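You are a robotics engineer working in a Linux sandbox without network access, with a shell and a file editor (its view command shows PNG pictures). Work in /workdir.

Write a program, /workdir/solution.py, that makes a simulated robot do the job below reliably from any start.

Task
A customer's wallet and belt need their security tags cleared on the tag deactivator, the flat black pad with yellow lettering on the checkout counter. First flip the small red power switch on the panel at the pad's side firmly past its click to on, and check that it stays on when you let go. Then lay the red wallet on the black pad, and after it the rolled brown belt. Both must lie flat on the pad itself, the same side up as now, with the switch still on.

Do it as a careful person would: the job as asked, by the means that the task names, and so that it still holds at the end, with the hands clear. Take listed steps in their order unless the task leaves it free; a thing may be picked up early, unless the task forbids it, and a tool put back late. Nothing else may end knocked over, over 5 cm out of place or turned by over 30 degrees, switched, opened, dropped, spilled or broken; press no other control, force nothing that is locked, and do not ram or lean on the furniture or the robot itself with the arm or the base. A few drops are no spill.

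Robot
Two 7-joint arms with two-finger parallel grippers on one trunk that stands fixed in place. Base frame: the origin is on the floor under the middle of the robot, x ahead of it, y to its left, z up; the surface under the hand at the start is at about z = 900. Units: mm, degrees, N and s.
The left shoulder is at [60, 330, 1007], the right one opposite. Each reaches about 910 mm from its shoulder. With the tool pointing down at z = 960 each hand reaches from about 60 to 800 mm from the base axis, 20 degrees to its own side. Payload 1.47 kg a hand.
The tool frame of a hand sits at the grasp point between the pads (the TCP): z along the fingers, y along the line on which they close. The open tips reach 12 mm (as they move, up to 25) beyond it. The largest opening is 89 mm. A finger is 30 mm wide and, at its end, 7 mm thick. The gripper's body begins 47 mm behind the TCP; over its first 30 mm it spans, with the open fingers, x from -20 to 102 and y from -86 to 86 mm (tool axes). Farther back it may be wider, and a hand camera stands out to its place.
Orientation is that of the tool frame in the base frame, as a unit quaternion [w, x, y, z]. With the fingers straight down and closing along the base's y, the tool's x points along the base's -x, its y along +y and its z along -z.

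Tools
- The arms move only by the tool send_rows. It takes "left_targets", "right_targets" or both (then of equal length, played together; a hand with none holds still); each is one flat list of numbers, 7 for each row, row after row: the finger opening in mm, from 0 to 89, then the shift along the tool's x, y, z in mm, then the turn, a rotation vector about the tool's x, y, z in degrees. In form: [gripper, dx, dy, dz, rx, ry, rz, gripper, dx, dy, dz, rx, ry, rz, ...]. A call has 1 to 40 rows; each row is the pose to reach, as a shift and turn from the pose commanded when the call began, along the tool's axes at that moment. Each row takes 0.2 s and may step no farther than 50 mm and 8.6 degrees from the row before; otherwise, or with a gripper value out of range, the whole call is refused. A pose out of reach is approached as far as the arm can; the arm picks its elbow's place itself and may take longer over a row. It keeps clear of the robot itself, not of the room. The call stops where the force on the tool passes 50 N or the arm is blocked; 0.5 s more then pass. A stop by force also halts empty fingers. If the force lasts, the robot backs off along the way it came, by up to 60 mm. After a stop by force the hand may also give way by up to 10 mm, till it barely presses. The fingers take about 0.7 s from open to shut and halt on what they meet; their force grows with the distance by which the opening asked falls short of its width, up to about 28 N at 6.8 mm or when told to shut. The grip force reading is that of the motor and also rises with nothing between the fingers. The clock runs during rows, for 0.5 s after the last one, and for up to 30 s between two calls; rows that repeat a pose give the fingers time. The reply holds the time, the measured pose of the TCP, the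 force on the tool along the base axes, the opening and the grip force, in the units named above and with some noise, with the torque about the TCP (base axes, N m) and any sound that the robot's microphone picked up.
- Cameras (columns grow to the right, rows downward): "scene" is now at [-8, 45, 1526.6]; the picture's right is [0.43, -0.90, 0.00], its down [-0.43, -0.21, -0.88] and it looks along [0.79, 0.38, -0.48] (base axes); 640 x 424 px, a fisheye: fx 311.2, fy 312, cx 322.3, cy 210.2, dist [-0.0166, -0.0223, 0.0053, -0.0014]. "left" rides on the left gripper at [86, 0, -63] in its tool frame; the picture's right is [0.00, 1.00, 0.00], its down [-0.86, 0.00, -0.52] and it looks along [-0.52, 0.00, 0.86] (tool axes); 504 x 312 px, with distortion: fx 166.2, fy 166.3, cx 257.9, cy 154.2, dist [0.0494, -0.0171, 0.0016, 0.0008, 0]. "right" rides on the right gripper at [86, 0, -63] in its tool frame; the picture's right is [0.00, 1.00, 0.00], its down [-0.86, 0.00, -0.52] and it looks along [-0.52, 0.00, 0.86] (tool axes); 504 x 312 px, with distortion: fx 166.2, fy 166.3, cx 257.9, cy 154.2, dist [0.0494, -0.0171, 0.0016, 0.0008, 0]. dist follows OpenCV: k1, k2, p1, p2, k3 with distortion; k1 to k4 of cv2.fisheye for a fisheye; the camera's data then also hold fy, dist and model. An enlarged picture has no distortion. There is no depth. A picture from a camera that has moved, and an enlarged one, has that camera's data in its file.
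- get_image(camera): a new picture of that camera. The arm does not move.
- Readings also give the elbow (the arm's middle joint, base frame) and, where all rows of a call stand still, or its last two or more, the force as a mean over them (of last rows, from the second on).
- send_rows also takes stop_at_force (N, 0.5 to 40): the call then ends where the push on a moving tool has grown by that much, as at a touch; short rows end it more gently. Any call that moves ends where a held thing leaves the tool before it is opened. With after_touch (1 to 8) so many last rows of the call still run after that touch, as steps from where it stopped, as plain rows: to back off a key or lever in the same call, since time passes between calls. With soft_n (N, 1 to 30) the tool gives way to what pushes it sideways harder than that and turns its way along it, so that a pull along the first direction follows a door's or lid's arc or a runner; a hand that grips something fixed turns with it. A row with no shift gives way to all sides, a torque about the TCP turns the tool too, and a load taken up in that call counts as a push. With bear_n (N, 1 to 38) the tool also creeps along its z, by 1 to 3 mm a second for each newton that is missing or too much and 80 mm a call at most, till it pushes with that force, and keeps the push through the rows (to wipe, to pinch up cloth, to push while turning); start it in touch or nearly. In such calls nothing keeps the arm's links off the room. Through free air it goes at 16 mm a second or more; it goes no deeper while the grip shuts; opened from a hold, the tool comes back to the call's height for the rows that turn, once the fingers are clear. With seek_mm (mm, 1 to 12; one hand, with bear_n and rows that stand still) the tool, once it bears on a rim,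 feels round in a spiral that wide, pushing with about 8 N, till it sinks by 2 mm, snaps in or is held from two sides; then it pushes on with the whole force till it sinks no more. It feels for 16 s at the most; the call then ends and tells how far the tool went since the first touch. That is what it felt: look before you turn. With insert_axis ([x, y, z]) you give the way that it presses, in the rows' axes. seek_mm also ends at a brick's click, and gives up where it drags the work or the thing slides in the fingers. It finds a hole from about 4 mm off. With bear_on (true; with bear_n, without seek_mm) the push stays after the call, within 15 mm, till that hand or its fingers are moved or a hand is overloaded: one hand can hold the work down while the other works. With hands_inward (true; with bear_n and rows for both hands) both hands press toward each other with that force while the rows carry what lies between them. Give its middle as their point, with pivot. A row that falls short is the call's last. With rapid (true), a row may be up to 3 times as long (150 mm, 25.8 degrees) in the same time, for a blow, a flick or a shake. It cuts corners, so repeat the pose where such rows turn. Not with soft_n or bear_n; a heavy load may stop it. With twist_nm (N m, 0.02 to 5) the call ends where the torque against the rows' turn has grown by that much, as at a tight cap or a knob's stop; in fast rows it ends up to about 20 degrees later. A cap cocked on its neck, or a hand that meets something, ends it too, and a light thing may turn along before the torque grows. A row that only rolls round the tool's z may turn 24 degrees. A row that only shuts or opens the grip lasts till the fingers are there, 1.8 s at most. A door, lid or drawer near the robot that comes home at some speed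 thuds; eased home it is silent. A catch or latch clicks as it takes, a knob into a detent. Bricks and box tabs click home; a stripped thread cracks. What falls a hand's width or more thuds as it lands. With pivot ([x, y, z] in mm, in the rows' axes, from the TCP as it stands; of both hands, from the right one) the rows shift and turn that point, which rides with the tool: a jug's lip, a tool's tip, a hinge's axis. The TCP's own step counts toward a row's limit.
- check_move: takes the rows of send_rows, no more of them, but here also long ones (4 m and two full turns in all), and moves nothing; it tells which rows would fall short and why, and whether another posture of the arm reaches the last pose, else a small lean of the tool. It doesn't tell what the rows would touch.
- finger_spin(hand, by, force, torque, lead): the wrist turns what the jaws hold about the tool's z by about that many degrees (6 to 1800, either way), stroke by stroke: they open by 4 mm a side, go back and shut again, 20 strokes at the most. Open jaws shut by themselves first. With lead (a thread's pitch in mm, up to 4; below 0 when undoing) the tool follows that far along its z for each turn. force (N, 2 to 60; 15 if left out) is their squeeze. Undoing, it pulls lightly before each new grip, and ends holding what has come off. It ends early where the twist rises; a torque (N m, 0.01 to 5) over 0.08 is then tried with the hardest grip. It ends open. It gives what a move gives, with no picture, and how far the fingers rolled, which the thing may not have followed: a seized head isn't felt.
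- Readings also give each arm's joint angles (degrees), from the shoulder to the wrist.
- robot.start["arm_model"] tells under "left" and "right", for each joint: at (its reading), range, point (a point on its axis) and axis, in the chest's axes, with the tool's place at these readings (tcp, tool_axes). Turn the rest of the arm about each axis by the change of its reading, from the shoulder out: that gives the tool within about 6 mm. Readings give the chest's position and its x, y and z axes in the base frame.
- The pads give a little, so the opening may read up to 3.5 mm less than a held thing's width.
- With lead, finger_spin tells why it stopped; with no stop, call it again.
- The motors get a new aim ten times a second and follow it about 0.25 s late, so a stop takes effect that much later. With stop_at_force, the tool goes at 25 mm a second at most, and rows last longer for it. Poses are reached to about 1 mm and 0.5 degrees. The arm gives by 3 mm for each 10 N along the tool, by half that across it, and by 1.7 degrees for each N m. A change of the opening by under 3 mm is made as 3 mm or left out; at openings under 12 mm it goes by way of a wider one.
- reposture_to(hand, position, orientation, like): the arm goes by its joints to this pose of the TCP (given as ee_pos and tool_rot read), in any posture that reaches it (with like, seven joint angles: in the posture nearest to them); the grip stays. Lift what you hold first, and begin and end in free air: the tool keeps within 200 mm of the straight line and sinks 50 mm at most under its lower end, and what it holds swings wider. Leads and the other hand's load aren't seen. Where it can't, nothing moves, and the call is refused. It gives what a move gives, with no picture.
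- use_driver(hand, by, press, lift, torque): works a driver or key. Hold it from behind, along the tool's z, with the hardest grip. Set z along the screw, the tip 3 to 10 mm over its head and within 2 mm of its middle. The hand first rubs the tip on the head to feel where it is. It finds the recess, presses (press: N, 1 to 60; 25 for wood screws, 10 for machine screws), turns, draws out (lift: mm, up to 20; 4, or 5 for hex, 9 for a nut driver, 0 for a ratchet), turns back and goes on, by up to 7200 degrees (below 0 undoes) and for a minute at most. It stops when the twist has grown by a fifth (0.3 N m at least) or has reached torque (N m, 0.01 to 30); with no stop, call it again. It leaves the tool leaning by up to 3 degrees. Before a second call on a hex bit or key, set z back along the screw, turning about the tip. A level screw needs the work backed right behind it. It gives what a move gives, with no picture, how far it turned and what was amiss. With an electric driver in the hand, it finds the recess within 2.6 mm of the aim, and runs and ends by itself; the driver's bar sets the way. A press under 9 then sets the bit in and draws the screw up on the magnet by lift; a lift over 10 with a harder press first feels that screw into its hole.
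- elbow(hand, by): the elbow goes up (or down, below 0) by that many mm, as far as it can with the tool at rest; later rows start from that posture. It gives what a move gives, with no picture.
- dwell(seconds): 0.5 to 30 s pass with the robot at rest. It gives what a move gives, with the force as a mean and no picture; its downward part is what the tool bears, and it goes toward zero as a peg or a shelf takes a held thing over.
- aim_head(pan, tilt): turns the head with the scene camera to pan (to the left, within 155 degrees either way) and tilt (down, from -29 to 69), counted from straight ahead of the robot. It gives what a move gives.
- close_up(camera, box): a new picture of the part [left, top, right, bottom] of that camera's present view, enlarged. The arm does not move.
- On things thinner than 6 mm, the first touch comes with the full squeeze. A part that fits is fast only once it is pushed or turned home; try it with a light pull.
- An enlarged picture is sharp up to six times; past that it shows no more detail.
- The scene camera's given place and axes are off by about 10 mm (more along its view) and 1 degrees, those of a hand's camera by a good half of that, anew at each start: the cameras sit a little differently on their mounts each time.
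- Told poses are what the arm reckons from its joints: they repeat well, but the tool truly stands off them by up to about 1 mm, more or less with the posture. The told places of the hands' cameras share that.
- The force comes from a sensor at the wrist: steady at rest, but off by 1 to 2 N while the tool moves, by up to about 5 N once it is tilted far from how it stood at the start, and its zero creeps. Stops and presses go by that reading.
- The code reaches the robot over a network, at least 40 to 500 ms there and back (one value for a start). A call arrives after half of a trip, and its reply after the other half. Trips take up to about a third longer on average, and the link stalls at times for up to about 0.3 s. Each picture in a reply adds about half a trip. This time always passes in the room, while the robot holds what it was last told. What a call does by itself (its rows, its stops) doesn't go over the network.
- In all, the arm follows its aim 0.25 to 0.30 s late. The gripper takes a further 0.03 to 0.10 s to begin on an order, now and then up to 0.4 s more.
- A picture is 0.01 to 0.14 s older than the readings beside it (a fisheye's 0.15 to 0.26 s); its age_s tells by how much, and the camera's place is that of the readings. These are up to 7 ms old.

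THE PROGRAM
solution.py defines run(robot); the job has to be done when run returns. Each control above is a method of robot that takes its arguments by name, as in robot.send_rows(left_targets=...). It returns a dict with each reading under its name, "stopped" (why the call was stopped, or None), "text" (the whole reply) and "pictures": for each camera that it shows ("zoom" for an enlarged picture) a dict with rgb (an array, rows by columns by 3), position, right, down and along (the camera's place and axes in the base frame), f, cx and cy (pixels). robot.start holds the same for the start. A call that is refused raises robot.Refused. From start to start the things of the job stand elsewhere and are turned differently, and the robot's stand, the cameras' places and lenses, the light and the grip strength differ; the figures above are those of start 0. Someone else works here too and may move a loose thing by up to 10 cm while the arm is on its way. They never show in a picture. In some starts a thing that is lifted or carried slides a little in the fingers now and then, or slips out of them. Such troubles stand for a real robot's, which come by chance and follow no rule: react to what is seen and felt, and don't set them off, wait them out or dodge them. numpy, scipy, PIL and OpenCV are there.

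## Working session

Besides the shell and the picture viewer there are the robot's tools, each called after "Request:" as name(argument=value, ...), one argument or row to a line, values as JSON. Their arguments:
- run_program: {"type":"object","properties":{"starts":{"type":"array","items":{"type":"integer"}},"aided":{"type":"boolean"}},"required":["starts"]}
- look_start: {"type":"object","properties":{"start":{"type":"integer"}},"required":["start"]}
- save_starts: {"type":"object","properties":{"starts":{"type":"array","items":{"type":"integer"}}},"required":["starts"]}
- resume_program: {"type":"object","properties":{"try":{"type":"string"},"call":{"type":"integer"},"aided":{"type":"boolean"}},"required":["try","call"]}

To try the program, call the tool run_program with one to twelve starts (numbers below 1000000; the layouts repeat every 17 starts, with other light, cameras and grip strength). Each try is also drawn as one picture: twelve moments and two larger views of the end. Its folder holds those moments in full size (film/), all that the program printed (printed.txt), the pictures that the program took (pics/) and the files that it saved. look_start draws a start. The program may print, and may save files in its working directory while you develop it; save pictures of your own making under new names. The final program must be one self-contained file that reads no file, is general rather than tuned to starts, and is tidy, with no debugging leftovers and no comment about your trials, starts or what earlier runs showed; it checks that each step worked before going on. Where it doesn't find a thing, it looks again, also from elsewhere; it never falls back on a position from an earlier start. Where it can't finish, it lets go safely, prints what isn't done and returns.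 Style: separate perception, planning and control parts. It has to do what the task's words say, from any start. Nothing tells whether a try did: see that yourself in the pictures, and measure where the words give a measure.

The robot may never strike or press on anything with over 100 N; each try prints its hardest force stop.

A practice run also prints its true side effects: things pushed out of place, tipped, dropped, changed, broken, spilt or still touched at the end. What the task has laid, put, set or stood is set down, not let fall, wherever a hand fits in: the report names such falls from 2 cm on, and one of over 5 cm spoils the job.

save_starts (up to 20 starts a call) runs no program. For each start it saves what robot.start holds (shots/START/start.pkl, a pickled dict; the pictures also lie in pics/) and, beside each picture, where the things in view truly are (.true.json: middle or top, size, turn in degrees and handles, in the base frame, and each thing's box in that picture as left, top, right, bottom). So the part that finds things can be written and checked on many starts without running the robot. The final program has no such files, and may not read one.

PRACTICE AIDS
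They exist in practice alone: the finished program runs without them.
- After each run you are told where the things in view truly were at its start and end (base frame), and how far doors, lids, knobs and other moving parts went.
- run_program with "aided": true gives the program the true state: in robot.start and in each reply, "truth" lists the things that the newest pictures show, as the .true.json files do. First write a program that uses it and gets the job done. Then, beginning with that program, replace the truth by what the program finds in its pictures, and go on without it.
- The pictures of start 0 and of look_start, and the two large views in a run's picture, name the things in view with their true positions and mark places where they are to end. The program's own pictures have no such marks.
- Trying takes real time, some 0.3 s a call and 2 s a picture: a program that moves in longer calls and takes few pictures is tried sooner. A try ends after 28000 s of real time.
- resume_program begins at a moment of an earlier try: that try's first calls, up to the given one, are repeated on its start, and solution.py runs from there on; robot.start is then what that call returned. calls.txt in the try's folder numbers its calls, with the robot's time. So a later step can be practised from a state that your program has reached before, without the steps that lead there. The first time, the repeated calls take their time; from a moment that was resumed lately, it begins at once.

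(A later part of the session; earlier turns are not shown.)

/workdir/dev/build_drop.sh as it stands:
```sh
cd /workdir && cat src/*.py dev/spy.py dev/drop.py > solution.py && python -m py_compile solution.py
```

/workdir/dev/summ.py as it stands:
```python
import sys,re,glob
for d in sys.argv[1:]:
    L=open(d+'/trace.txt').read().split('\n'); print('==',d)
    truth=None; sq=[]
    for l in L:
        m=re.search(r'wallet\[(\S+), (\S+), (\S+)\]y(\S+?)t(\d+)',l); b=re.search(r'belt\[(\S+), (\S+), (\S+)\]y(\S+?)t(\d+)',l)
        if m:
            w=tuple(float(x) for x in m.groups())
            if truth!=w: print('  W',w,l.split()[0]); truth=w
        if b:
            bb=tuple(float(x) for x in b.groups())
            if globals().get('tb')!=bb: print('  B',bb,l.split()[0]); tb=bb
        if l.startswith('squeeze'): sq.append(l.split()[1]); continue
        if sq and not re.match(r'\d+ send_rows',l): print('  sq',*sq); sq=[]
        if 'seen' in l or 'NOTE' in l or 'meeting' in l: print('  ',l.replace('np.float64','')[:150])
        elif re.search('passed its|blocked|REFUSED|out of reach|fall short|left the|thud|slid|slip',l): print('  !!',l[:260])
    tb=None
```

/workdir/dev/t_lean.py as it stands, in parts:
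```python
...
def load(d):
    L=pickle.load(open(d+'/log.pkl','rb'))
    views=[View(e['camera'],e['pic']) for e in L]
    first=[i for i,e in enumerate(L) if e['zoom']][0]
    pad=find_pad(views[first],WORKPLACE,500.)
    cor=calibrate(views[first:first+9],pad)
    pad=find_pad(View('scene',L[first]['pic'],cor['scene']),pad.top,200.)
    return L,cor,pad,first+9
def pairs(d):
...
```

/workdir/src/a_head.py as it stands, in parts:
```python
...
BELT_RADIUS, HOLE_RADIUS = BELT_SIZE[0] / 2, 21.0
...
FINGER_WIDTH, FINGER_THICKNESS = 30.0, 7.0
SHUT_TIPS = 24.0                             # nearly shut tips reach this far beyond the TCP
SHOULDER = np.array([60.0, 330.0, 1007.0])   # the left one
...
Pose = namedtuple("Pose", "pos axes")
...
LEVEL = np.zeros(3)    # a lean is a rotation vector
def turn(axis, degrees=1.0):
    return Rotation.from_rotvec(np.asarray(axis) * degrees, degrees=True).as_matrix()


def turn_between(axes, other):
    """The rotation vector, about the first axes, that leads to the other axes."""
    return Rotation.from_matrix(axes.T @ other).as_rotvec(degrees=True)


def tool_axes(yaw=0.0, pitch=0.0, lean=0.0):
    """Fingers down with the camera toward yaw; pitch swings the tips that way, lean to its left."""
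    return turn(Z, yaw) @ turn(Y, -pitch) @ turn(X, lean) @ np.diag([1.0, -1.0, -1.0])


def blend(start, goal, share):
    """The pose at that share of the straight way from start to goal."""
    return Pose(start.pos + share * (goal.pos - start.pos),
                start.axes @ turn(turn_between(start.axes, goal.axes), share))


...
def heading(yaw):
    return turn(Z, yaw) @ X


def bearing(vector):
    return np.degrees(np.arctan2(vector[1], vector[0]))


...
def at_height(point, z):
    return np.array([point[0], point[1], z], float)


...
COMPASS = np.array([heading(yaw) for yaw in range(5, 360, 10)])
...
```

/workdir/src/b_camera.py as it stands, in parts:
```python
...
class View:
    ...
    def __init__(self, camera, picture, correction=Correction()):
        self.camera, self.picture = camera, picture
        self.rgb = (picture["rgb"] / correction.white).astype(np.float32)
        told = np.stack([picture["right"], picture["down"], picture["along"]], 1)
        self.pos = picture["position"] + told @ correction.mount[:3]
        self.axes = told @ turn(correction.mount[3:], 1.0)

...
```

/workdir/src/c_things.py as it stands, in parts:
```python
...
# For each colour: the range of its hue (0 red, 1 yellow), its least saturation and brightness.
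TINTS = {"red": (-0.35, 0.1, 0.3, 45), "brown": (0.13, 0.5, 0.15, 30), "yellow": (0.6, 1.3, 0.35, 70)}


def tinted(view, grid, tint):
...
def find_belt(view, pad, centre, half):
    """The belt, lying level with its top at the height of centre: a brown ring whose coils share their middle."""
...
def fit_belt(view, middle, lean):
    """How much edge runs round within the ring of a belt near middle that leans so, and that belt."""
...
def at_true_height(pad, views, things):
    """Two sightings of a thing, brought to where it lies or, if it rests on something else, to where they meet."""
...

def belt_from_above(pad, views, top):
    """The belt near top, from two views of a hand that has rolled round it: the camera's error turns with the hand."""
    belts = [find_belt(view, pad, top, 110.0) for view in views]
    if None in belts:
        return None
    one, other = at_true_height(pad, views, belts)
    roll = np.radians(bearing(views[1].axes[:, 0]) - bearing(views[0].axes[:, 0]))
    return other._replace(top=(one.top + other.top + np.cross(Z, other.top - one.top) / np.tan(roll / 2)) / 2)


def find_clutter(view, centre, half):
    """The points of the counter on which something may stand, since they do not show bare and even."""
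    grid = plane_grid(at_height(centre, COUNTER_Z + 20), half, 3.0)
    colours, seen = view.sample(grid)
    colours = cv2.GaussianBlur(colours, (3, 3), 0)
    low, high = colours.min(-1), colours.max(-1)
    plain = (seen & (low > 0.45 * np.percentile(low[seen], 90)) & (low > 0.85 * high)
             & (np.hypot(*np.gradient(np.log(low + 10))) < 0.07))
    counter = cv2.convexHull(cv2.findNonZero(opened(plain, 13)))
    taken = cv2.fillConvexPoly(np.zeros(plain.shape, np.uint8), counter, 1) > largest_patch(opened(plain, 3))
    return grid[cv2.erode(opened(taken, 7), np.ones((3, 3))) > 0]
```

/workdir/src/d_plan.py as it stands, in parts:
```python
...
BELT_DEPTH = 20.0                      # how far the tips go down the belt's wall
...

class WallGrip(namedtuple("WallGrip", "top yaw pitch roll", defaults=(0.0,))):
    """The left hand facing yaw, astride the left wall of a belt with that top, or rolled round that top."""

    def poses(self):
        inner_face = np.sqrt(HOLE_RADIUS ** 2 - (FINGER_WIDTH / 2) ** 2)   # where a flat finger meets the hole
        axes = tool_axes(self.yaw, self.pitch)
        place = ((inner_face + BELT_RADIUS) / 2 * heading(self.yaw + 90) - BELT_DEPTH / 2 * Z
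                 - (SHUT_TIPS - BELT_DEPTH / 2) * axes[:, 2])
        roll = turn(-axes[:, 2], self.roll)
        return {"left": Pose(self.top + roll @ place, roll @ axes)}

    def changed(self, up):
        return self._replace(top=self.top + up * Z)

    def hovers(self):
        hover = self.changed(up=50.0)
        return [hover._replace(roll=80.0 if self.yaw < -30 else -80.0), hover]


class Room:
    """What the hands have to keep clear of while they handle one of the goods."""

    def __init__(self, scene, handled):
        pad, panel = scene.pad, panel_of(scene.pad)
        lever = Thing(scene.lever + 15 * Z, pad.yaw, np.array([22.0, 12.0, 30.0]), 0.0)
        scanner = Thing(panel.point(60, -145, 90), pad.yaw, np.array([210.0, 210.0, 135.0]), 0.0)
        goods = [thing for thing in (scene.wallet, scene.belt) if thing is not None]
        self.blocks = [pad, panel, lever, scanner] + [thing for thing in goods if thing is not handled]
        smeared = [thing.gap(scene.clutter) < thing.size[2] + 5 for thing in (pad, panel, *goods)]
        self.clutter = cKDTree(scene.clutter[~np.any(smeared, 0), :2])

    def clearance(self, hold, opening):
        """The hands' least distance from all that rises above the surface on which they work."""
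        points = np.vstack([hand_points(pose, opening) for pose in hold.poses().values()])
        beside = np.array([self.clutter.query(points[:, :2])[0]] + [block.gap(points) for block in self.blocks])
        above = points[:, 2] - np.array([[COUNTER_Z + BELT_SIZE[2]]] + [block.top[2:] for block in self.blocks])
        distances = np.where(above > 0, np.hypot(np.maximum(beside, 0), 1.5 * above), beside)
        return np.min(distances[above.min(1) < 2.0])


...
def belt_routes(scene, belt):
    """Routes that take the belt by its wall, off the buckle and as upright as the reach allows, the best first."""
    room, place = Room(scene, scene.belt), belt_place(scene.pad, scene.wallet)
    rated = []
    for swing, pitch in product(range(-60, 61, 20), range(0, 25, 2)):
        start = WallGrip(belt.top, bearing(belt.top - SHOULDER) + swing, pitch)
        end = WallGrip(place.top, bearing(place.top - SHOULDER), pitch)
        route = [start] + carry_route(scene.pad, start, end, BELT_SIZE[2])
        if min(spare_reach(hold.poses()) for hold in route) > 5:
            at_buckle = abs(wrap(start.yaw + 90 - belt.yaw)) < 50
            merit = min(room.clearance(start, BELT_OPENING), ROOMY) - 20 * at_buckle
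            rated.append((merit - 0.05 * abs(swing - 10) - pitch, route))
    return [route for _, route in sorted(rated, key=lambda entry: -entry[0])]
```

```bash
cd /workdir && python - <<'EOF'
s=open('src/c_things.py').read()
a=s.index('def belt_from_above('); b=s.index('def find_clutter(')
s=s[:a]+'''def belt_from_above(pad, views, top):
    """The belt near top, level or leaning, from two views of a hand that has rolled round it."""
    belts = [find_belt(view, pad, top, 110.0) for view in views]
    if None in belts:
        return None
    fits = [[fit_belt(view, belt.top, lean) for view, belt in zip(views, belts)] for lean in BELT_LEANS]
    (_, one), (_, other) = max(fits, key=lambda fit: fit[0][0] + fit[1][0])
    one, other = at_true_height(pad, views, (one, other))
    # What is left of the camera's error has rolled with the hand, so the belt is at the pivot of both sightings.
    roll = np.radians(bearing(views[1].axes[:, 0]) - bearing(views[0].axes[:, 0]))
    return other._replace(top=(one.top + other.top + np.cross(Z, other.top - one.top) / np.tan(roll / 2)) / 2)


'''+s[b:]
s=s.replace('''"yellow": (0.6, 1.3, 0.35, 70)}
''','''"yellow": (0.6, 1.3, 0.35, 70)}
BELT_LEANS = [LEVEL, *22.0 * COMPASS[::3]]    # it may have come to rest against the pad or another low thing
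''')
open('src/c_things.py','w').write(s)
s=open('src/d_plan.py').read()
a=s.index('class WallGrip('); b=s.index('class Room:')
s=s[:a]+'''class WallGrip(namedtuple("WallGrip", "top yaw pitch lean roll", defaults=(LEVEL, 0.0))):
    """The left hand facing yaw, astride the left wall of a belt with that top and lean, or rolled round that top."""

    def poses(self):
        inner_face = np.sqrt(HOLE_RADIUS ** 2 - (FINGER_WIDTH / 2) ** 2)   # where a flat finger meets the hole
        axes = tool_axes(self.yaw, self.pitch)
        place = ((inner_face + BELT_RADIUS) / 2 * heading(self.yaw + 90) - BELT_DEPTH / 2 * Z
                 - (SHUT_TIPS - BELT_DEPTH / 2) * axes[:, 2])
        swing = turn(self.lean) @ turn(-axes[:, 2], self.roll)
        return {"left": Pose(self.top + swing @ place, swing @ axes)}

    def changed(self, up):
        return self._replace(top=self.top + turn(self.lean) @ (up * Z))

    def hovers(self):
        hover = self._replace(lean=LEVEL).changed(up=50.0)
        return [hover._replace(roll=80.0 if self.yaw < -30 else -80.0), hover]


'''+s[b:]
s=s.replace("start = WallGrip(belt.top, bearing(belt.top - SHOULDER) + swing, pitch)","start = WallGrip(belt.top, bearing(belt.top - SHOULDER) + swing, pitch, belt.lean)")
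open('src/d_plan.py','w').write(s)
s=open('src/b_camera.py').read()
s=s.replace("turn(correction.mount[3:], 1.0)","turn(correction.mount[3:])")
open('src/b_camera.py','w').write(s)
s=open('src/a_head.py').read()
s=s.replace("start.axes @ turn(turn_between(start.axes, goal.axes), share))","start.axes @ turn(turn_between(start.axes, goal.axes), share))")
open('src/a_head.py','w').write(s)
EOF
cat > dev/t_lean2.py <<'EOF'
__name__='x'
exec(open('/workdir/dev/t_lean.py').read())
for d in sys.argv[1:]:
    out=[]
    for pad,views,t,n in pairs(d):
        c=np.array(t['centre']); b=belt_from_above(pad,views,at_height(c,932))
        if b is None: out.append(f'{n}:none'); continue
        e=b.top-16*turn(b.lean)@Z-c
        out.append(f"{t['tilt']}/{np.linalg.norm(b.lean):.0f}@{bearing(b.lean):.0f}:{np.linalg.norm(e[:2]):.0f},{e[2]:.0f}")
    print(d[5:],*out)
EOF
python dev/t_lean2.py runs/026_* runs/027_*
```

```text
026_start70 0/0@0:1,-1
026_start71 0/0@0:1,-1
026_start73 0/0@0:1,-1
027_start85 0/0@0:0,-1 24/22@-85:3,-2 23/22@-85:1,1 22/22@-85:2,-1 22/22@-85:1,-2 21/22@-85:2,1 21/22@-85:3,1 21/22@-85:1,0 21/22@-85:2,0 21/22@-85:1,0 21/22@-85:1,-1 21/22@-85:3,2 21/22@-85:2,-1 21/22@-85:1,0 16/22@-85:2,0 16/22@-85:1,-2
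027_start86 0/0@0:1,-1 23/22@-85:1,-3 20/22@-85:2,-2 20/22@-85:2,-3 21/22@-85:2,-3 19/22@-85:2,-3 19/22@-85:2,-3 19/22@-85:2,-2 19/22@-85:2,-3 19/22@-85:2,-2 19/22@-85:3,0 19/22@-85:2,-2
027_start88 0/0@0:2,-1 0/0@0:3,-2 0/0@0:1,-1
027_start89 0/0@0:1,-1 25/22@5:1,-2 25/22@5:1,-3 25/22@5:1,-3 25/22@5:1,-4 23/22@35:3,-2 23/22@5:2,-1
027_start91 0/0@0:0,-1 0/0@0:2,-1 0/0@0:2,-1
```

```bash
cd /workdir && sed -i 's/hover = self._replace(lean=LEVEL).changed(up=50.0)/hover = self._replace(lean=LEVEL).changed(up=60.0)/' src/d_plan.py && sh dev/build_drop.sh; python -c "print([(s,s%17) for s in (102,106,108,112,116,104)])"
```

```text
[(102, 0), (106, 4), (108, 6), (112, 10), (116, 14), (104, 2)]
```

Request:
run_program(
  starts=[102,106,108,112,116,104],
  aided=true,
)

```text
start 102: the program ran to its end; ended at 158 s after 100 calls; force stops 0; side effects: none; picture: runs/028_start102/film.png
truly, at the start (base frame, mm): tag deactivator power switch middle [704.0, -95.0, 964.0], turned to -25.0 degrees (shut -25.0, open 25.0); tagged wallet middle [494.0, 107.0, 909.0], turned 52.0 degrees; tag deactivator pad top [760.0, 80.0, 922.0], turned -90.0 degrees; tagged belt middle [461.0, -39.0, 917.0], turned 164.0 degrees; priced polish tin middle [550.0, 245.0, 912.0], turned -90.0 degrees
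truly, at the end (base frame, mm): tag deactivator power switch middle [716.0, -95.0, 964.0], turned to 25.0 degrees (shut -25.0, open 25.0); tagged wallet middle [737.0, 47.0, 931.0], turned -8.0 degrees; tag deactivator pad top [760.0, 80.0, 922.0], turned -90.0 degrees; tagged belt middle [719.0, 164.0, 939.0], turned -177.0 degrees; cash register clear key middle [517.0, -610.0, 1057.0], slid to -0.0 (shut 0.0, open 5.0); priced polish tin middle [550.0, 245.0, 912.0], turned -90.0 degrees; cash register drawer middle [424.0, -700.0, 931.0], slid to 0.0 (shut 0.0, open 260.0)
truly, parts that move: tag deactivator power switch turns from -25 (shut) to 25 (open) degrees: -25 at the start, -25 to 25 on the way, 25 at the end; cash register clear key slides from 0 (shut) to 5 (open) mm: -0 at the start, -0 to -0 on the way, -0 at the end; cash register drawer slides from 0 (shut) to 260 (open) mm: 0 at the start, 0 to 0 on the way, 0 at the end
Setback: practice drop
Done: the switch is on, wallet and belt lie on the pad.

start 106: the program ran to its end; ended at 260 s after 149 calls; force stops 0; side effects: none; picture: runs/028_start106/film.png
truly, at the start (base frame, mm): tag deactivator power switch middle [704.0, -145.0, 964.0], turned to -25.0 degrees (shut -25.0, open 25.0); tagged wallet middle [393.0, 166.0, 909.0], turned -124.0 degrees; tag deactivator pad top [760.0, 30.0, 922.0], turned -90.0 degrees; tagged belt middle [586.0, -107.0, 917.0], turned -50.0 degrees; priced polish tin middle [550.0, 104.0, 912.0], turned -90.0 degrees
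truly, at the end (base frame, mm): tag deactivator power switch middle [716.0, -145.0, 964.0], turned to 25.0 degrees (shut -25.0, open 25.0); tagged wallet middle [725.0, -13.0, 931.0], turned -100.0 degrees; tag deactivator pad top [760.0, 30.0, 922.0], turned -90.0 degrees; tagged belt middle [719.0, 119.0, 939.0], turned 3.0 degrees; cash register clear key middle [517.0, -660.0, 1057.0], slid to -0.0 (shut 0.0, open 5.0); priced polish tin middle [551.0, 109.0, 912.0], turned -87.0 degrees
truly, parts that move: tag deactivator power switch turns from -25 (shut) to 25 (open) degrees: -25 at the start, -25 to 25 on the way, 25 at the end; cash register clear key slides from 0 (shut) to 5 (open) mm: -0 at the start, -0 to -0 on the way, -0 at the end
Setback: stopped in row 8 (right hand): the force on the tool changed by as much as was asked; the commanded pose now lies on the row's line, as far along as the tool got
Setback: stopped in row 7 (right hand): the force on the tool changed by as much as was asked; the commanded pose now lies on the row's line, as far along as the tool got
Setback: practice drop
Setback: it is not held
Done: the switch is on, wallet and belt lie on the pad.

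start 108: the program ran to its end; ended at 158 s after 93 calls; force stops 0; side effects: none; picture: runs/028_start108/film.png
truly, at the start (base frame, mm): tag deactivator power switch middle [704.0, -145.0, 964.0], turned to -25.0 degrees (shut -25.0, open 25.0); tagged wallet middle [535.0, -23.0, 909.0], turned 90.0 degrees; tag deactivator pad top [760.0, 30.0, 922.0], turned -90.0 degrees; tagged belt middle [374.0, -33.0, 917.0], turned 4.0 degrees; priced polish tin middle [550.0, 119.0, 912.0], turned -90.0 degrees
truly, at the end (base frame, mm): tag deactivator power switch middle [716.0, -145.0, 964.0], turned to 25.0 degrees (shut -25.0, open 25.0); tagged wallet middle [724.0, -15.0, 931.0], turned 82.0 degrees; tag deactivator pad top [760.0, 30.0, 922.0], turned -90.0 degrees; tagged belt middle [717.0, 117.0, 939.0], turned 23.0 degrees; cash register clear key middle [517.0, -660.0, 1057.0], slid to -0.0 (shut 0.0, open 5.0); priced polish tin middle [550.0, 119.0, 912.0], turned -90.0 degrees
truly, parts that move: tag deactivator power switch turns from -25 (shut) to 25 (open) degrees: -25 at the start, -25 to 25 on the way, 25 at the end; cash register clear key slides from 0 (shut) to 5 (open) mm: -0 at the start, -0 to -0 on the way, -0 at the end
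Setback: it is not held
Done: the switch is on, wallet and belt lie on the pad.

start 112: the program ran to its end; ended at 185 s after 100 calls; force stops 0; side effects: none; picture: runs/028_start112/film.png
truly, at the start (base frame, mm): tagged wallet middle [388.0, -45.0, 909.0], turned -38.0 degrees; tag deactivator pad top [760.0, -20.0, 922.0], turned -90.0 degrees; tagged belt middle [564.0, -45.0, 917.0], turned 107.0 degrees; priced polish tin middle [490.0, 120.0, 912.0], turned -90.0 degrees
truly, at the end (base frame, mm): tag deactivator power switch middle [716.0, -195.0, 964.0], turned to 25.0 degrees (shut -25.0, open 25.0); tagged wallet middle [735.0, -54.0, 931.0], turned -10.0 degrees; tag deactivator pad top [760.0, -20.0, 922.0], turned -90.0 degrees; tagged belt middle [716.0, 66.0, 939.0], turned 105.0 degrees; priced polish tin middle [493.0, 116.0, 912.0], turned -90.0 degrees; cash register clear key middle [517.0, -710.0, 1057.0], slid to -0.0 (shut 0.0, open 5.0)
truly, parts that move: cash register clear key slides from 0 (shut) to 5 (open) mm: -0 at the start, -0 to -0 on the way, -0 at the end; tag deactivator power switch turns from -25 (shut) to 25 (open) degrees: -25 at the start, -25 to 25 on the way, 25 at the end
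Setback: practice drop
Done: the switch is on, wallet and belt lie on the pad.

start 116: the program ran to its end; ended at 226 s after 120 calls; force stops 0; side effects: none; picture: runs/028_start116/film.png
truly, at the start (base frame, mm): tagged wallet middle [427.0, 107.0, 909.0], turned -5.0 degrees; tag deactivator pad top [810.0, 30.0, 922.0], turned -90.0 degrees; tagged belt middle [380.0, -161.0, 917.0], turned -109.0 degrees; priced polish tin middle [600.0, 135.0, 912.0], turned -90.0 degrees
truly, at the end (base frame, mm): tag deactivator power switch middle [766.0, -145.0, 964.0], turned to 25.0 degrees (shut -25.0, open 25.0); tagged wallet middle [785.0, -2.0, 931.0], turned -9.0 degrees; tag deactivator pad top [810.0, 30.0, 922.0], turned -90.0 degrees; tagged belt middle [767.0, 115.0, 939.0], turned -96.0 degrees; cash register clear key middle [567.0, -660.0, 1057.0], slid to -0.0 (shut 0.0, open 5.0); priced polish tin middle [600.0, 135.0, 912.0], turned -90.0 degrees
truly, parts that move: cash register clear key slides from 0 (shut) to 5 (open) mm: -0 at the start, -0 to -0 on the way, -0 at the end; tag deactivator power switch turns from -25 (shut) to 25 (open) degrees: -25 at the start, -25 to 25 on the way, 25 at the end
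Setback: practice drop
Setback: the finger did not go into the belt's hole
Done: the switch is on, wallet and belt lie on the pad.

start 104: the program ran to its end; ended at 168 s after 98 calls; force stops 0; side effects: none; picture: runs/028_start104/film.png
truly, at the start (base frame, mm): tag deactivator power switch middle [754.0, -95.0, 964.0], turned to -25.0 degrees (shut -25.0, open 25.0); tagged wallet middle [356.0, 222.0, 909.0], turned 73.0 degrees; tag deactivator pad top [810.0, 80.0, 922.0], turned -90.0 degrees; tagged belt middle [354.0, 69.0, 917.0], turned -133.0 degrees; cash register clear key middle [567.0, -610.0, 1057.0], slid to -0.0 (shut 0.0, open 5.0); coin middle [398.0, -540.0, 915.0], turned -90.0 degrees; cash register drawer middle [474.0, -700.0, 931.0], slid to 0.0 (shut 0.0, open 260.0); cash register cash key middle [567.0, -790.0, 1057.0], slid to -0.0 (shut 0.0, open 5.0); priced polish tin middle [568.0, 220.0, 912.0], turned -90.0 degrees
truly, at the end (base frame, mm): tag deactivator power switch middle [766.0, -95.0, 964.0], turned to 25.0 degrees (shut -25.0, open 25.0); tagged wallet middle [784.0, 47.0, 931.0], turned -9.0 degrees; tag deactivator pad top [810.0, 80.0, 922.0], turned -90.0 degrees; tagged belt middle [765.0, 168.0, 939.0], turned -67.0 degrees; priced polish tin middle [568.0, 220.0, 912.0], turned -90.0 degrees
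truly, parts that move: tag deactivator power switch turns from -25 (shut) to 25 (open) degrees: -25 at the start, -25 to 25 on the way, 25 at the end; cash register clear key slides from 0 (shut) to 5 (open) mm: -0 at the start, -0 to -0 on the way, -0 at the end; cash register drawer slides from 0 (shut) to 260 (open) mm: 0 at the start, 0 to 0 on the way, 0 at the end; cash register cash key slides from 0 (shut) to 5 (open) mm: -0 at the start, -0 to -0 on the way, -0 at the end
Setback: practice drop
Done: the switch is on, wallet and belt lie on the pad.
```

```bash
cd /workdir && python dev/summ.py runs/028_start106 runs/028_start108 runs/028_start116 | cut -c1-200; grep -n "send_rows" runs/028_start108/trace.txt | sed -n '22,50p' | cut -c1-210
```

```text
== runs/028_start106
  W (393.0, 166.0, 909.0, -124.0, 0.0) 5
  B (586.0, -107.0, 917.0, -50.0, 0.0) 5
   NOTE route [[389.0, 166.0, 919.0], 56.0, 90.0] 157.7 -75 -75.5 156.6
   meeting 0.0
   seen [394.3, 166.5, 919.0] 56.8
  W (464.0, 156.0, 909.0, -121.0, 0.0) 47
   NOTE route [[460.0, 156.0, 919.0], 59.0, 90.0] 158.0 -75 -74.5 158.0
   meeting 0.0
   seen [465.2, 156.5, 919.0] 59.5
   NOTE route [[460.0, 156.0, 919.0], -31.0, 114.0] 136.9 -102 -101.4 138.1
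   meeting 0.0
   seen [463.0, 154.4, 919.0] 59.8
  sq 9.8 10.0 7.5 6.8 7.1
  W (725.0, -13.0, 931.0, -100.0, 0.0) 81
   NOTE route [[586.0, -105.0, 932.0], 0.0, 4, [0.0, 0.0, 0.0], 0.0] 60.4 -75 -76.4 60.2
  !! 85 send_rows t 142.3 l[608.7, -90.2, 998.8] F[-0.1, 0.4, 0.0] o54.0/0.1 E[281, 162, 1115] {'left hand out of reach, approached as far as the arm can': 'row 15 (row 15: the arm is stretched; short
   meeting 0.0
   seen [586.3, -105.5, 932.0] -197.3
   NOTE drop belt priced polish tin 0 -48
  B (555.0, 55.0, 934.0, -66.0, 24.0) 101
   NOTE route [[564.0, 58.0, 932.0], -68.0, 4, [0.0, 0.0, 0.0], 0.0] 158.0 -75 -76.0 158.0
   meeting 15.0
   seen [557.2, 50.2, 947.0] -229.1
   meeting 16.0
   seen [557.2, 50.3, 948.0] -219.9
  !! 117 send_rows t 199.5 l[587.4, 49.8, 981.6] F[0.4, 0.1, -0.2] o18.5/2.8 E[323, 283, 1138]  stopped in row 4 (left hand): the held thing left the tool; the commanded pose is now the 
  B (562.0, 55.0, 933.0, -65.0, 23.0) 123
   NOTE route [[570.0, 58.0, 932.0], -88.0, 4, [0.0, 0.0, 0.0], 0.0] 158.0 -75 -75.7 158.0
   meeting 15.0
   seen [565.1, 49.6, 947.0] -221.6
   meeting 15.0
   seen [563.6, 49.7, 947.0] -222.5
  B (719.0, 119.0, 939.0, 3.0, 0.0) 148
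== runs/028_start108
  W (535.0, -23.0, 909.0, 90.0, 0.0) 5
  B (374.0, -33.0, 917.0, 4.0, 0.0) 5
   NOTE route [[530.0, -24.0, 919.0], -0.0, 114.0] 159.7 -75 -75.4 159.7
   meeting 0.0
   seen [536.4, -21.7, 919.0] -91.5
  sq 10.0 10.2 8.5 7.5 7.3
  W (724.0, -15.0, 931.0, 82.0, 0.0) 53
   NOTE route [[373.0, -33.0, 932.0], -49.0, 4, [0.0, 0.0, 0.0], 0.0] 159.7 -75 -74.5 159.7
   meeting 0.0
   seen [373.1, -32.5, 932.0] -157.4
   NOTE drop belt priced polish tin 48 0
  !! 65 send_rows t 107.9 l[395.7, -11.6, 979.4] F[0.4, -0.1, -0.2] o0.0/19.8 E[289, 412, 1178]  stopped in row 6 (left hand): the held thing left the tool; the commanded pose is now the 
  B (373.0, -29.0, 917.0, 6.0, 0.0) 71
   NOTE route [[371.0, -29.0, 932.0], -29.0, 4, [0.0, 0.0, 0.0], 0.0] 159.7 -84 -84.4 159.7
   meeting 0.0
   seen [372.0, -27.9, 932.0] -157.8
  B (717.0, 117.0, 939.0, 23.0, 0.0) 92
== runs/028_start116
  W (427.0, 107.0, 909.0, -5.0, 0.0) 5
  B (380.0, -161.0, 917.0, -109.0, 0.0) 5
   NOTE route [[421.0, 106.0, 919.0], -5.0, 90.0] 112.1 -84 -84.2 112.1
   meeting 0.0
   seen [425.1, 105.9, 919.0] -4.7
  sq 11.8 11.1 8.8 7.5 7.0
  W (785.0, -2.0, 931.0, -9.0, 0.0) 54
   NOTE route [[379.0, -160.0, 932.0], -57.0, 12, [0.0, 0.0, 0.0], 0.0] 112.1 -75 -75.7 112.1
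   meeting 1.0
   seen [380.0, -160.6, 932.0] -252.6
   NOTE drop belt edge -5 0
  B (689.0, 107.0, 935.0, -80.0, 29.0) 75
   NOTE route [[694.0, 110.0, 932.0], -39.0, 12, [0.0, 0.0, 0.0], 0.0] 112.1 -75 -76.0 112.1
   meeting 19.0
   seen [683.0, 106.0, 951.0] -243.8
   meeting 21.0
   seen [683.3, 108.4, 953.0] -233.6
  B (688.0, 107.0, 935.0, -80.0, 28.0) 94
   NOTE route [[695.0, 106.0, 932.0], 1.0, 12, [0.0, 0.0, 0.0], 0.0] 112.1 -75 -74.8 112.1
   meeting 17.0
   seen [680.3, 104.7, 949.0] -266.1
   meeting 18.0
   seen [681.0, 106.9, 950.0] -247.9
  B (767.0, 115.0, 939.0, -96.0, 0.0) 119
54:47 send_rows t 77.4 l[728.6, 50.3, 958.2] F[2.4, 7.1, -0.2] o0.0/23.0 E[342, 410, 1057] r[709.4, -79.2, 958.2] F[-2.0, -7.2, 0.9] o0.0/22.0 E[228, -277, 1247]  
56:48 send_rows t 79.4 l[728.5, 59.8, 957.4] F[0.9, -0.4, -1.1] o0.0/22.5 E[340, 418, 1055] r[705.9, -87.8, 958.6] F[-0.5, -0.2, 0.7] o0.0/22.0 E[224, -282, 1251]  
57:49 send_rows t 80.9 l[728.5, 59.7, 982.6] F[1.1, -0.2, -1.1] o0.0/23.2 E[340, 412, 1064] r[705.3, -87.8, 983.3] F[-0.6, -0.7, 0.8] o0.0/21.7 E[217, -284, 1255]  
58:50 send_rows t 82.4 l[728.4, 60.7, 1072.6] F[1.4, -0.2, -1.5] o0.0/23.2 E[335, 380, 1108] r[705.0, -88.0, 1073.3] F[-0.4, -0.2, 0.7] o0.0/22.1 E[205, -287, 1264]  
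59:51 send_rows t 86.5 l[342.2, 351.1, 1199.6] F[0.2, -0.3, 0.2] o0.0/23.3 E[153, 564, 1165] r[340.5, -349.7, 1198.5] F[0.0, -0.1, 0.0] o0.0/22.3 E[-48, -342, 1284]  
66:57 send_rows t 93.3 l[356.2, -6.3, 993.6] F[0.4, 0.0, -0.1] o54.1/0.0 E[225, 417, 1239]  
68:59 send_rows t 96.9 l[395.7, -11.9, 995.3] F[0.2, -0.2, 0.0] o54.1/0.0 E[286, 412, 1182]  
72:61 send_rows t 100.2 l[395.9, -10.9, 963.6] F[0.5, -0.3, 0.1] o54.1/0.1 E[290, 417, 1175]  
73:62 send_rows t 101.2 l[396.2, -11.8, 963.6] F[0.7, -0.3, 0.0] o54.1/0.0 E[291, 413, 1176]  
74:63 send_rows t 103.9 l[396.1, -11.8, 935.7] F[0.4, -0.4, 0.1] o54.1/0.1 E[296, 416, 1167]  
75:64 send_rows t 106.1 l[396.2, -12.0, 936.2] F[0.3, -0.3, 0.0] o33.3/28.0 E[296, 415, 1167]  
77:65 send_rows t 107.9 l[395.7, -11.6, 979.4] F[0.4, -0.1, -0.2] o0.0/19.8 E[289, 412, 1178]  stopped in row 6 (left hand): the held thing left the tool; the commanded pose is now the 
78:66 send_rows t 110.2 l[395.7, -11.7, 979.5] F[0.3, -0.3, -0.1] o54.1/0.1 E[289, 412, 1178]  
79:67 send_rows t 111.8 l[395.7, -11.7, 1004.1] F[0.5, -0.2, -0.1] o54.1/0.0 E[284, 409, 1187]  
80:68 send_rows t 113.3 l[395.9, -11.5, 1094.5] F[0.6, -0.2, -0.2] o54.1/0.0 E[267, 387, 1213]  
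81:69 send_rows t 116.8 l[340.3, 349.4, 1199.8] F[0.4, -0.2, 0.2] o54.1/0.1 E[125, 563, 1180] r[339.2, -349.2, 1198.7] F[-0.3, -0.3, 0.2] o0.0/22.2 E[-49, -342, 1284]  
88:75 send_rows t 125.0 l[401.8, -37.4, 998.3] F[0.3, -0.4, -0.2] o54.1/0.0 E[322, 376, 1141]  
90:77 send_rows t 128.8 l[386.9, -0.5, 995.7] F[0.4, -0.1, 0.0] o54.1/0.1 E[285, 421, 1180]  
94:79 send_rows t 132.0 l[387.3, 0.7, 963.8] F[0.1, -0.3, 0.3] o54.1/0.0 E[288, 426, 1173]  
95:80 send_rows t 133.0 l[386.1, -0.9, 963.9] F[0.3, -0.2, 0.1] o54.1/0.0 E[289, 422, 1173]  
96:81 send_rows t 135.7 l[386.3, -0.6, 936.1] F[0.5, -0.4, 0.2] o54.1/0.0 E[295, 425, 1164]  
97:82 send_rows t 137.8 l[386.4, -0.7, 936.7] F[0.7, -0.4, 2.7] o37.1/27.7 E[295, 424, 1164]  
98:83 send_rows t 139.9 l[386.4, -0.1, 981.1] F[0.5, -0.1, -1.5] o37.1/27.8 E[288, 421, 1175]  
99:84 send_rows t 143.2 l[597.8, 141.6, 980.5] F[0.5, -0.5, -1.4] o37.1/27.9 E[293, 447, 1150]  
100:85 send_rows t 145.8 l[724.8, 144.0, 979.9] F[0.3, -0.4, -1.6] o36.7/28.1 E[335, 321, 1119]  
101:86 send_rows t 148.5 l[724.8, 144.1, 966.5] F[0.8, 0.0, -0.6] o36.7/28.0 E[337, 329, 1116]  stopped in row 10 (left hand): the force on the tool changed by as much as was asked; the 
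102:87 send_rows t 150.4 l[724.8, 144.3, 966.5] F[0.5, -0.1, 0.3] o54.1/0.1 E[337, 330, 1116]  
103:88 send_rows t 152.0 l[724.8, 143.9, 990.9] F[0.5, -0.1, 0.2] o54.1/0.1 E[334, 308, 1122]  
104:89 send_rows t 153.6 l[686.9, 154.2, 1081.2] F[0.5, -0.2, -0.3] o54.1/0.1 E[313, 307, 1163]  
```

Request:
run_program(
  starts=[109,111,115,107,117],
  aided=true,
)

```text
start 109: the program ran to its end; ended at 161 s after 101 calls; force stops 0; side effects: none; picture: runs/029_start109/film.png
truly, at the start (base frame, mm): tag deactivator power switch middle [704.0, -145.0, 964.0], turned to -25.0 degrees (shut -25.0, open 25.0); tagged wallet middle [465.0, -70.0, 909.0], turned 133.0 degrees; tag deactivator pad top [760.0, 30.0, 922.0], turned -90.0 degrees; tagged belt middle [313.0, -63.0, 917.0], turned -7.0 degrees; priced polish tin middle [513.0, 170.0, 912.0], turned -90.0 degrees
truly, at the end (base frame, mm): tag deactivator power switch middle [716.0, -145.0, 964.0], turned to 25.0 degrees (shut -25.0, open 25.0); tagged wallet middle [726.0, -1.0, 931.0], turned 172.0 degrees; tag deactivator pad top [760.0, 30.0, 922.0], turned -90.0 degrees; tagged belt middle [714.0, 118.0, 939.0], turned 33.0 degrees; priced polish tin middle [513.0, 170.0, 912.0], turned -90.0 degrees; cash register clear key middle [517.0, -660.0, 1057.0], slid to -0.0 (shut 0.0, open 5.0)
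truly, parts that move: tag deactivator power switch turns from -25 (shut) to 25 (open) degrees: -25 at the start, -25 to 25 on the way, 25 at the end; cash register clear key slides from 0 (shut) to 5 (open) mm: -0 at the start, -0 to -0 on the way, -0 at the end
Setback: practice drop
Done: the switch is on, wallet and belt lie on the pad.

start 111: the program ran to its end; ended at 198 s after 162 calls; force stops 0; side effects: tagged wallet was let fall 3 cm into its place; picture: runs/029_start111/film.png
truly, at the start (base frame, mm): tag deactivator power switch middle [704.0, -145.0, 964.0], turned to -25.0 degrees (shut -25.0, open 25.0); tagged wallet middle [548.0, -57.0, 909.0], turned -117.0 degrees; tag deactivator pad top [760.0, 30.0, 922.0], turned -90.0 degrees; tagged belt middle [352.0, -120.0, 917.0], turned 51.0 degrees; priced polish tin middle [550.0, 95.0, 912.0], turned -90.0 degrees
truly, at the end (base frame, mm): tag deactivator power switch middle [716.0, -145.0, 964.0], turned to 25.0 degrees (shut -25.0, open 25.0); tagged wallet middle [548.0, 17.0, 923.0], turned -89.0 degrees; tag deactivator pad top [760.0, 30.0, 922.0], turned -90.0 degrees; tagged belt middle [352.0, -120.0, 917.0], turned 51.0 degrees; cash register clear key middle [517.0, -660.0, 1057.0], slid to -0.0 (shut 0.0, open 5.0); priced polish tin middle [550.0, 94.0, 912.0], turned -90.0 degrees
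truly, parts that move: tag deactivator power switch turns from -25 (shut) to 25 (open) degrees: -25 at the start, -25 to 25 on the way, 25 at the end; cash register clear key slides from 0 (shut) to 5 (open) mm: -0 at the start, -0 to -0 on the way, -0 at the end
Setback: practice drop
Setback: it has been moved
Setback: it has been moved
Setback: it has been moved
Setback: it has been moved
Setback: it has been moved
Setback: it has been moved
Setback: it has been moved
Setback: it has been moved
Setback: it has been moved
Setback: it has been moved
Not done: lay the wallet on the pad; lay the belt on the pad

start 115: the program ran to its end; ended at 148 s after 97 calls; force stops 0; side effects: none; picture: runs/029_start115/film.png
truly, at the start (base frame, mm): tag deactivator power switch middle [704.0, -195.0, 964.0], turned to -25.0 degrees (shut -25.0, open 25.0); tagged wallet middle [503.0, -53.0, 909.0], turned -7.0 degrees; tag deactivator pad top [760.0, -20.0, 922.0], turned -90.0 degrees; tagged belt middle [366.0, 124.0, 917.0], turned -144.0 degrees; priced polish tin middle [502.0, 120.0, 912.0], turned -90.0 degrees
truly, at the end (base frame, mm): tag deactivator power switch middle [716.0, -195.0, 964.0], turned to 25.0 degrees (shut -25.0, open 25.0); tagged wallet middle [735.0, -52.0, 931.0], turned -9.0 degrees; tag deactivator pad top [760.0, -20.0, 922.0], turned -90.0 degrees; tagged belt middle [719.0, 68.0, 939.0], turned 172.0 degrees; priced polish tin middle [503.0, 120.0, 912.0], turned -90.0 degrees; cash register clear key middle [517.0, -710.0, 1057.0], slid to -0.0 (shut 0.0, open 5.0)
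truly, parts that move: tag deactivator power switch turns from -25 (shut) to 25 (open) degrees: -25 at the start, -25 to 25 on the way, 25 at the end; cash register clear key slides from 0 (shut) to 5 (open) mm: -0 at the start, -0 to -0 on the way, -0 at the end
Setback: practice drop
Done: the switch is on, wallet and belt lie on the pad.

start 107: the program ran to its end; ended at 165 s after 110 calls; force stops 0; side effects: none; picture: runs/029_start107/film.png
truly, at the start (base frame, mm): tagged wallet middle [313.0, 148.0, 909.0], turned -100.0 degrees; tag deactivator pad top [760.0, 30.0, 922.0], turned -90.0 degrees; tagged belt middle [560.0, 56.0, 917.0], turned -9.0 degrees; priced polish tin middle [550.0, 206.0, 912.0], turned -90.0 degrees
truly, at the end (base frame, mm): tag deactivator power switch middle [716.0, -145.0, 964.0], turned to 25.0 degrees (shut -25.0, open 25.0); tagged wallet middle [723.0, -15.0, 931.0], turned -100.0 degrees; tag deactivator pad top [760.0, 30.0, 922.0], turned -90.0 degrees; tagged belt middle [718.0, 116.0, 939.0], turned -19.0 degrees; priced polish tin middle [550.0, 206.0, 912.0], turned -90.0 degrees; cash register clear key middle [517.0, -660.0, 1057.0], slid to -0.0 (shut 0.0, open 5.0)
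truly, parts that move: cash register clear key slides from 0 (shut) to 5 (open) mm: -0 at the start, -0 to -0 on the way, -0 at the end; tag deactivator power switch turns from -25 (shut) to 25 (open) degrees: -25 at the start, -25 to 25 on the way, 25 at the end
Setback: stopped in row 9 (right hand): the force on the tool changed by as much as was asked; the commanded pose now lies on the row's line, as far along as the tool got
Setback: practice drop
Done: the switch is on, wallet and belt lie on the pad.

start 117: the program ran to its end; ended at 326 s after 249 calls; force stops 0; side effects: none; picture: runs/029_start117/film.png
truly, at the start (base frame, mm): tagged wallet middle [377.0, 176.0, 909.0], turned 62.0 degrees; tag deactivator pad top [810.0, 30.0, 922.0], turned -90.0 degrees; tagged belt middle [543.0, -90.0, 917.0], turned 99.0 degrees; priced polish tin middle [522.0, 170.0, 912.0], turned -90.0 degrees
truly, at the end (base frame, mm): tag deactivator power switch middle [766.0, -145.0, 964.0], turned to 25.0 degrees (shut -25.0, open 25.0); tagged wallet middle [545.0, -7.0, 926.0], turned -3.0 degrees; tag deactivator pad top [810.0, 30.0, 922.0], turned -90.0 degrees; tagged belt middle [543.0, -90.0, 917.0], turned 99.0 degrees; priced polish tin middle [522.0, 170.0, 912.0], turned -90.0 degrees; cash register clear key middle [567.0, -660.0, 1057.0], slid to -0.0 (shut 0.0, open 5.0)
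truly, parts that move: cash register clear key slides from 0 (shut) to 5 (open) mm: -0 at the start, -0 to -0 on the way, -0 at the end; tag deactivator power switch turns from -25 (shut) to 25 (open) degrees: -25 at the start, -25 to 25 on the way, 25 at the end
Setback: practice drop
Setback: it is not held
Setback: it does not stay in one place
Setback: stopped in row 7 (right hand): the force on the tool changed by as much as was asked; the commanded pose now lies on the row's line, as far along as the tool got
Setback: it does not stay in one place
Setback: stopped in row 4 (right hand): the force on the tool changed by as much as was asked; the commanded pose now lies on the row's line, as far along as the tool got
Setback: it does not stay in one place
Setback: it does not stay in one place
Setback: stopped in row 4 (right hand): the force on the tool changed by as much as was asked; the commanded pose now lies on the row's line, as far along as the tool got
Setback: stopped in row 8 (right hand): the force on the tool changed by as much as was asked; the commanded pose now lies on the row's line, as far along as the tool got
Setback: it does not stay in one place
Not done: lay the wallet on the pad; lay the belt on the pad
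```

```bash
cd /workdir && for s in 111 117; do python dev/summ.py runs/029_start$s | sed -n '1p;/drop/,$p' | cut -c1-130 | head -34; done; python dev/summ.py runs/029_start109 runs/029_start107 | cut -c1-130
```

```text
== runs/029_start111
   NOTE drop wallet priced polish tin 0 -55
  sq 8.7 8.4
  W (548.0, 17.0, 923.0, -89.0, 14.0) 51
   NOTE route [[560.0, 12.0, 919.0], -11.0, 114.0] 159.2 -84 -84.8 159.2
   meeting 19.0
   seen [550.1, 24.6, 938.0] -84.6
   NOTE route [[560.0, 12.0, 919.0], 79.0, 90.0] 83.3 -102 -101.6 83.2
   meeting 15.0
   seen [549.6, 26.4, 934.0] -82.4
   NOTE route [[560.0, 12.0, 919.0], -11.0, 114.0] 159.2 -84 -86.9 159.2
   meeting 19.0
   seen [550.1, 24.5, 938.0] -84.4
   NOTE route [[560.0, 12.0, 919.0], 79.0, 90.0] 83.2 -102 -101.6 83.1
   meeting 14.0
   seen [549.2, 25.8, 933.0] -83.5
   NOTE route [[560.0, 12.0, 919.0], -11.0, 114.0] 159.2 -84 -86.5 159.2
   meeting 10.0
   seen [547.2, 19.7, 929.0] -85.2
   NOTE route [[560.0, 12.0, 919.0], 79.0, 90.0] 82.7 -102 -101.3 82.5
   meeting 12.0
   seen [549.9, 23.9, 931.0] -84.9
   NOTE route [[559.0, 12.0, 919.0], -11.0, 114.0] 159.2 -84 -86.1 159.2
   meeting 10.0
   seen [547.1, 19.7, 929.0] -85.1
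   NOTE route [[559.0, 27.0, 919.0], -14.0, 114.0] 159.2 -84 -84.7 159.2
   meeting 18.0
   seen [549.4, 25.8, 937.0] -84.6
   NOTE route [[560.0, 13.0, 919.0], 79.0, 90.0] 82.7 -102 -102.6 82.8
   meeting 15.0
   seen [549.7, 26.5, 934.0] -82.5
   NOTE route [[561.0, 12.0, 919.0], -11.0, 114.0] 159.2 -84 -84.9 159.2
   meeting 10.0
   seen [546.7, 19.8, 929.0] -84.3
== runs/029_start117
   NOTE drop wallet tagged belt 0 55
  sq 9.6 9.2
  W (547.0, -11.0, 927.0, -1.0, 24.0) 52
   NOTE route [[549.0, -14.0, 919.0], -91.0, 114.0] 81.9 -84 -84.9 81.1
   meeting 17.0
   seen [544.7, -16.1, 936.0] -0.9
   meeting 25.0
   seen [545.0, -18.3, 944.0] -1.8
  sq 0.5
  W (545.0, -7.0, 926.0, -3.0, 22.0) 71
  B (543.0, -91.0, 917.0, 99.0, 0.0) 71
   NOTE route [[547.0, -10.0, 919.0], 87.0, 114.0] 79.8 -84 -84.5 79.5
  !! 74 check_move left hand would fall short: row 1, 2 (row 1: the arm would meet the other arm; short by 5.0 mm and 1.0 degrees
   NOTE route [[547.0, -10.0, 919.0], -3.0, 90.0] 112.1 -75 -75.0 112.1
   meeting 14.0
   seen [546.6, -21.5, 933.0] -1.6
   meeting 5.0
   seen [538.0, -19.5, 919.0] -1.7
   meeting 12.0
   seen [544.6, -14.9, 931.0] -3.6
   NOTE route [[547.0, -10.0, 919.0], 87.0, 114.0] 79.9 -84 -84.4 79.7
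  !! 93 check_move left hand would fall short: row 1, 2 (row 1: the arm would meet the other arm; short by 5.0 mm and 1.0 degrees
   NOTE route [[547.0, -10.0, 919.0], -3.0, 90.0] 112.1 -75 -75.0 112.1
   meeting 9.0
   seen [543.4, -18.3, 928.0] -6.8
   meeting 8.0
   seen [541.9, -20.9, 927.0] -1.6
   NOTE route [[547.0, -10.0, 919.0], 87.0, 114.0] 79.9 -84 -84.7 79.6
  !! 112 check_move left hand would fall short: row 1, 2 (row 1: the arm would meet the other arm; short by 5.0 mm and 1.0 degrees
   NOTE route [[547.0, -10.0, 919.0], -3.0, 90.0] 112.1 -75 -76.0 112.1
   meeting 15.0
   seen [545.2, -21.8, 934.0] -2.5
   meeting 4.0
== runs/029_start109
  W (465.0, -70.0, 909.0, 133.0, 0.0) 5
  B (313.0, -63.0, 917.0, -7.0, 0.0) 5
   NOTE route [[460.0, -69.0, 919.0], -45.0, 90.0] 161.5 -84 -84.1 161.5
   meeting 0.0
   seen [464.4, -69.4, 919.0] -46.6
  sq 12.2
   NOTE drop wallet edge -12 0
  sq 11.5 11.3 10.2
  W (621.0, -1.0, 924.0, 175.0, 15.0) 53
   NOTE route [[650.0, -0.0, 919.0], -6.0, 90.0] 161.5 -75 -74.7 161.5
   meeting 21.0
   seen [632.5, 1.5, 940.0] -11.1
   meeting 15.0
   seen [625.6, 0.7, 934.0] -5.1
  sq 9.8 9.5 9.5 7.9 8.5
  W (726.0, -1.0, 931.0, 172.0, 0.0) 76
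   NOTE route [[312.0, -64.0, 932.0], -57.0, 2, [0.0, 0.0, 0.0], 0.0] 157.1 -84 -85.6 157.2
   meeting 1.0
   seen [313.0, -61.6, 932.0] -170.8
  B (714.0, 118.0, 939.0, 33.0, 0.0) 100
== runs/029_start107
  W (313.0, 148.0, 909.0, -100.0, 0.0) 5
  B (560.0, 56.0, 917.0, -9.0, 0.0) 5
   NOTE route [[311.0, 148.0, 919.0], -10.0, 114.0] 82.9 -92 -91.2 83.8
   meeting 0.0
   seen [312.8, 145.3, 919.0] 81.2
  W (343.0, 71.0, 909.0, -100.0, 0.0) 49
   NOTE route [[340.0, 71.0, 919.0], -10.0, 114.0] 158.3 -84 -85.6 158.3
   meeting 0.0
   seen [342.1, 67.3, 919.0] 80.7
  sq 12.4
   NOTE drop wallet edge 10 0
  sq 11.8 8.7 8.1
  W (665.0, -15.0, 931.0, -96.0, 0.0) 68
   NOTE route [[665.0, -15.0, 941.0], -7.0, 114.0] 158.3 -75 -77.7 158.3
   meeting 18.0
   seen [666.6, -16.3, 941.0] 84.2
  sq 7.3 7.1 7.2 7.1 6.7
  W (723.0, -15.0, 931.0, -100.0, 0.0) 88
   NOTE route [[559.0, 56.0, 932.0], -9.0, 4, [0.0, 0.0, 0.0], 0.0] 156.8 -92 -91.9 156.9
   meeting 0.0
   seen [559.3, 55.7, 932.0] -168.0
  B (718.0, 116.0, 939.0, -19.0, 0.0) 109
```

```bash
cd /workdir && cat > dev/leanview.py <<'EOF'
import sys,pickle,numpy as np,cv2
ims=[]
for d,ns in [a.split(':') for a in sys.argv[1:]]:
    L=pickle.load(open(d+'/log.pkl','rb'))
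    lo,hi=map(int,ns.split('-'))
    for e in L:
        if lo<=e['n']<=hi and e['camera']!='scene':
            ims.append(e['pic']['rgb'][:260,90:420]); print(e['n'],end=' ')
while len(ims)%4: ims.append(ims[0]*0)
m=np.vstack([np.hstack(ims[i:i+4]) for i in range(0,len(ims),4)])
cv2.imwrite('/tmp/m.png',m[:,:,::-1])
EOF
python dev/leanview.py runs/029_start111:52-62 runs/029_start109:52-62 runs/029_start117:52-62
```

```text
56 57 58 59 61 62 57 58 60 61 
```

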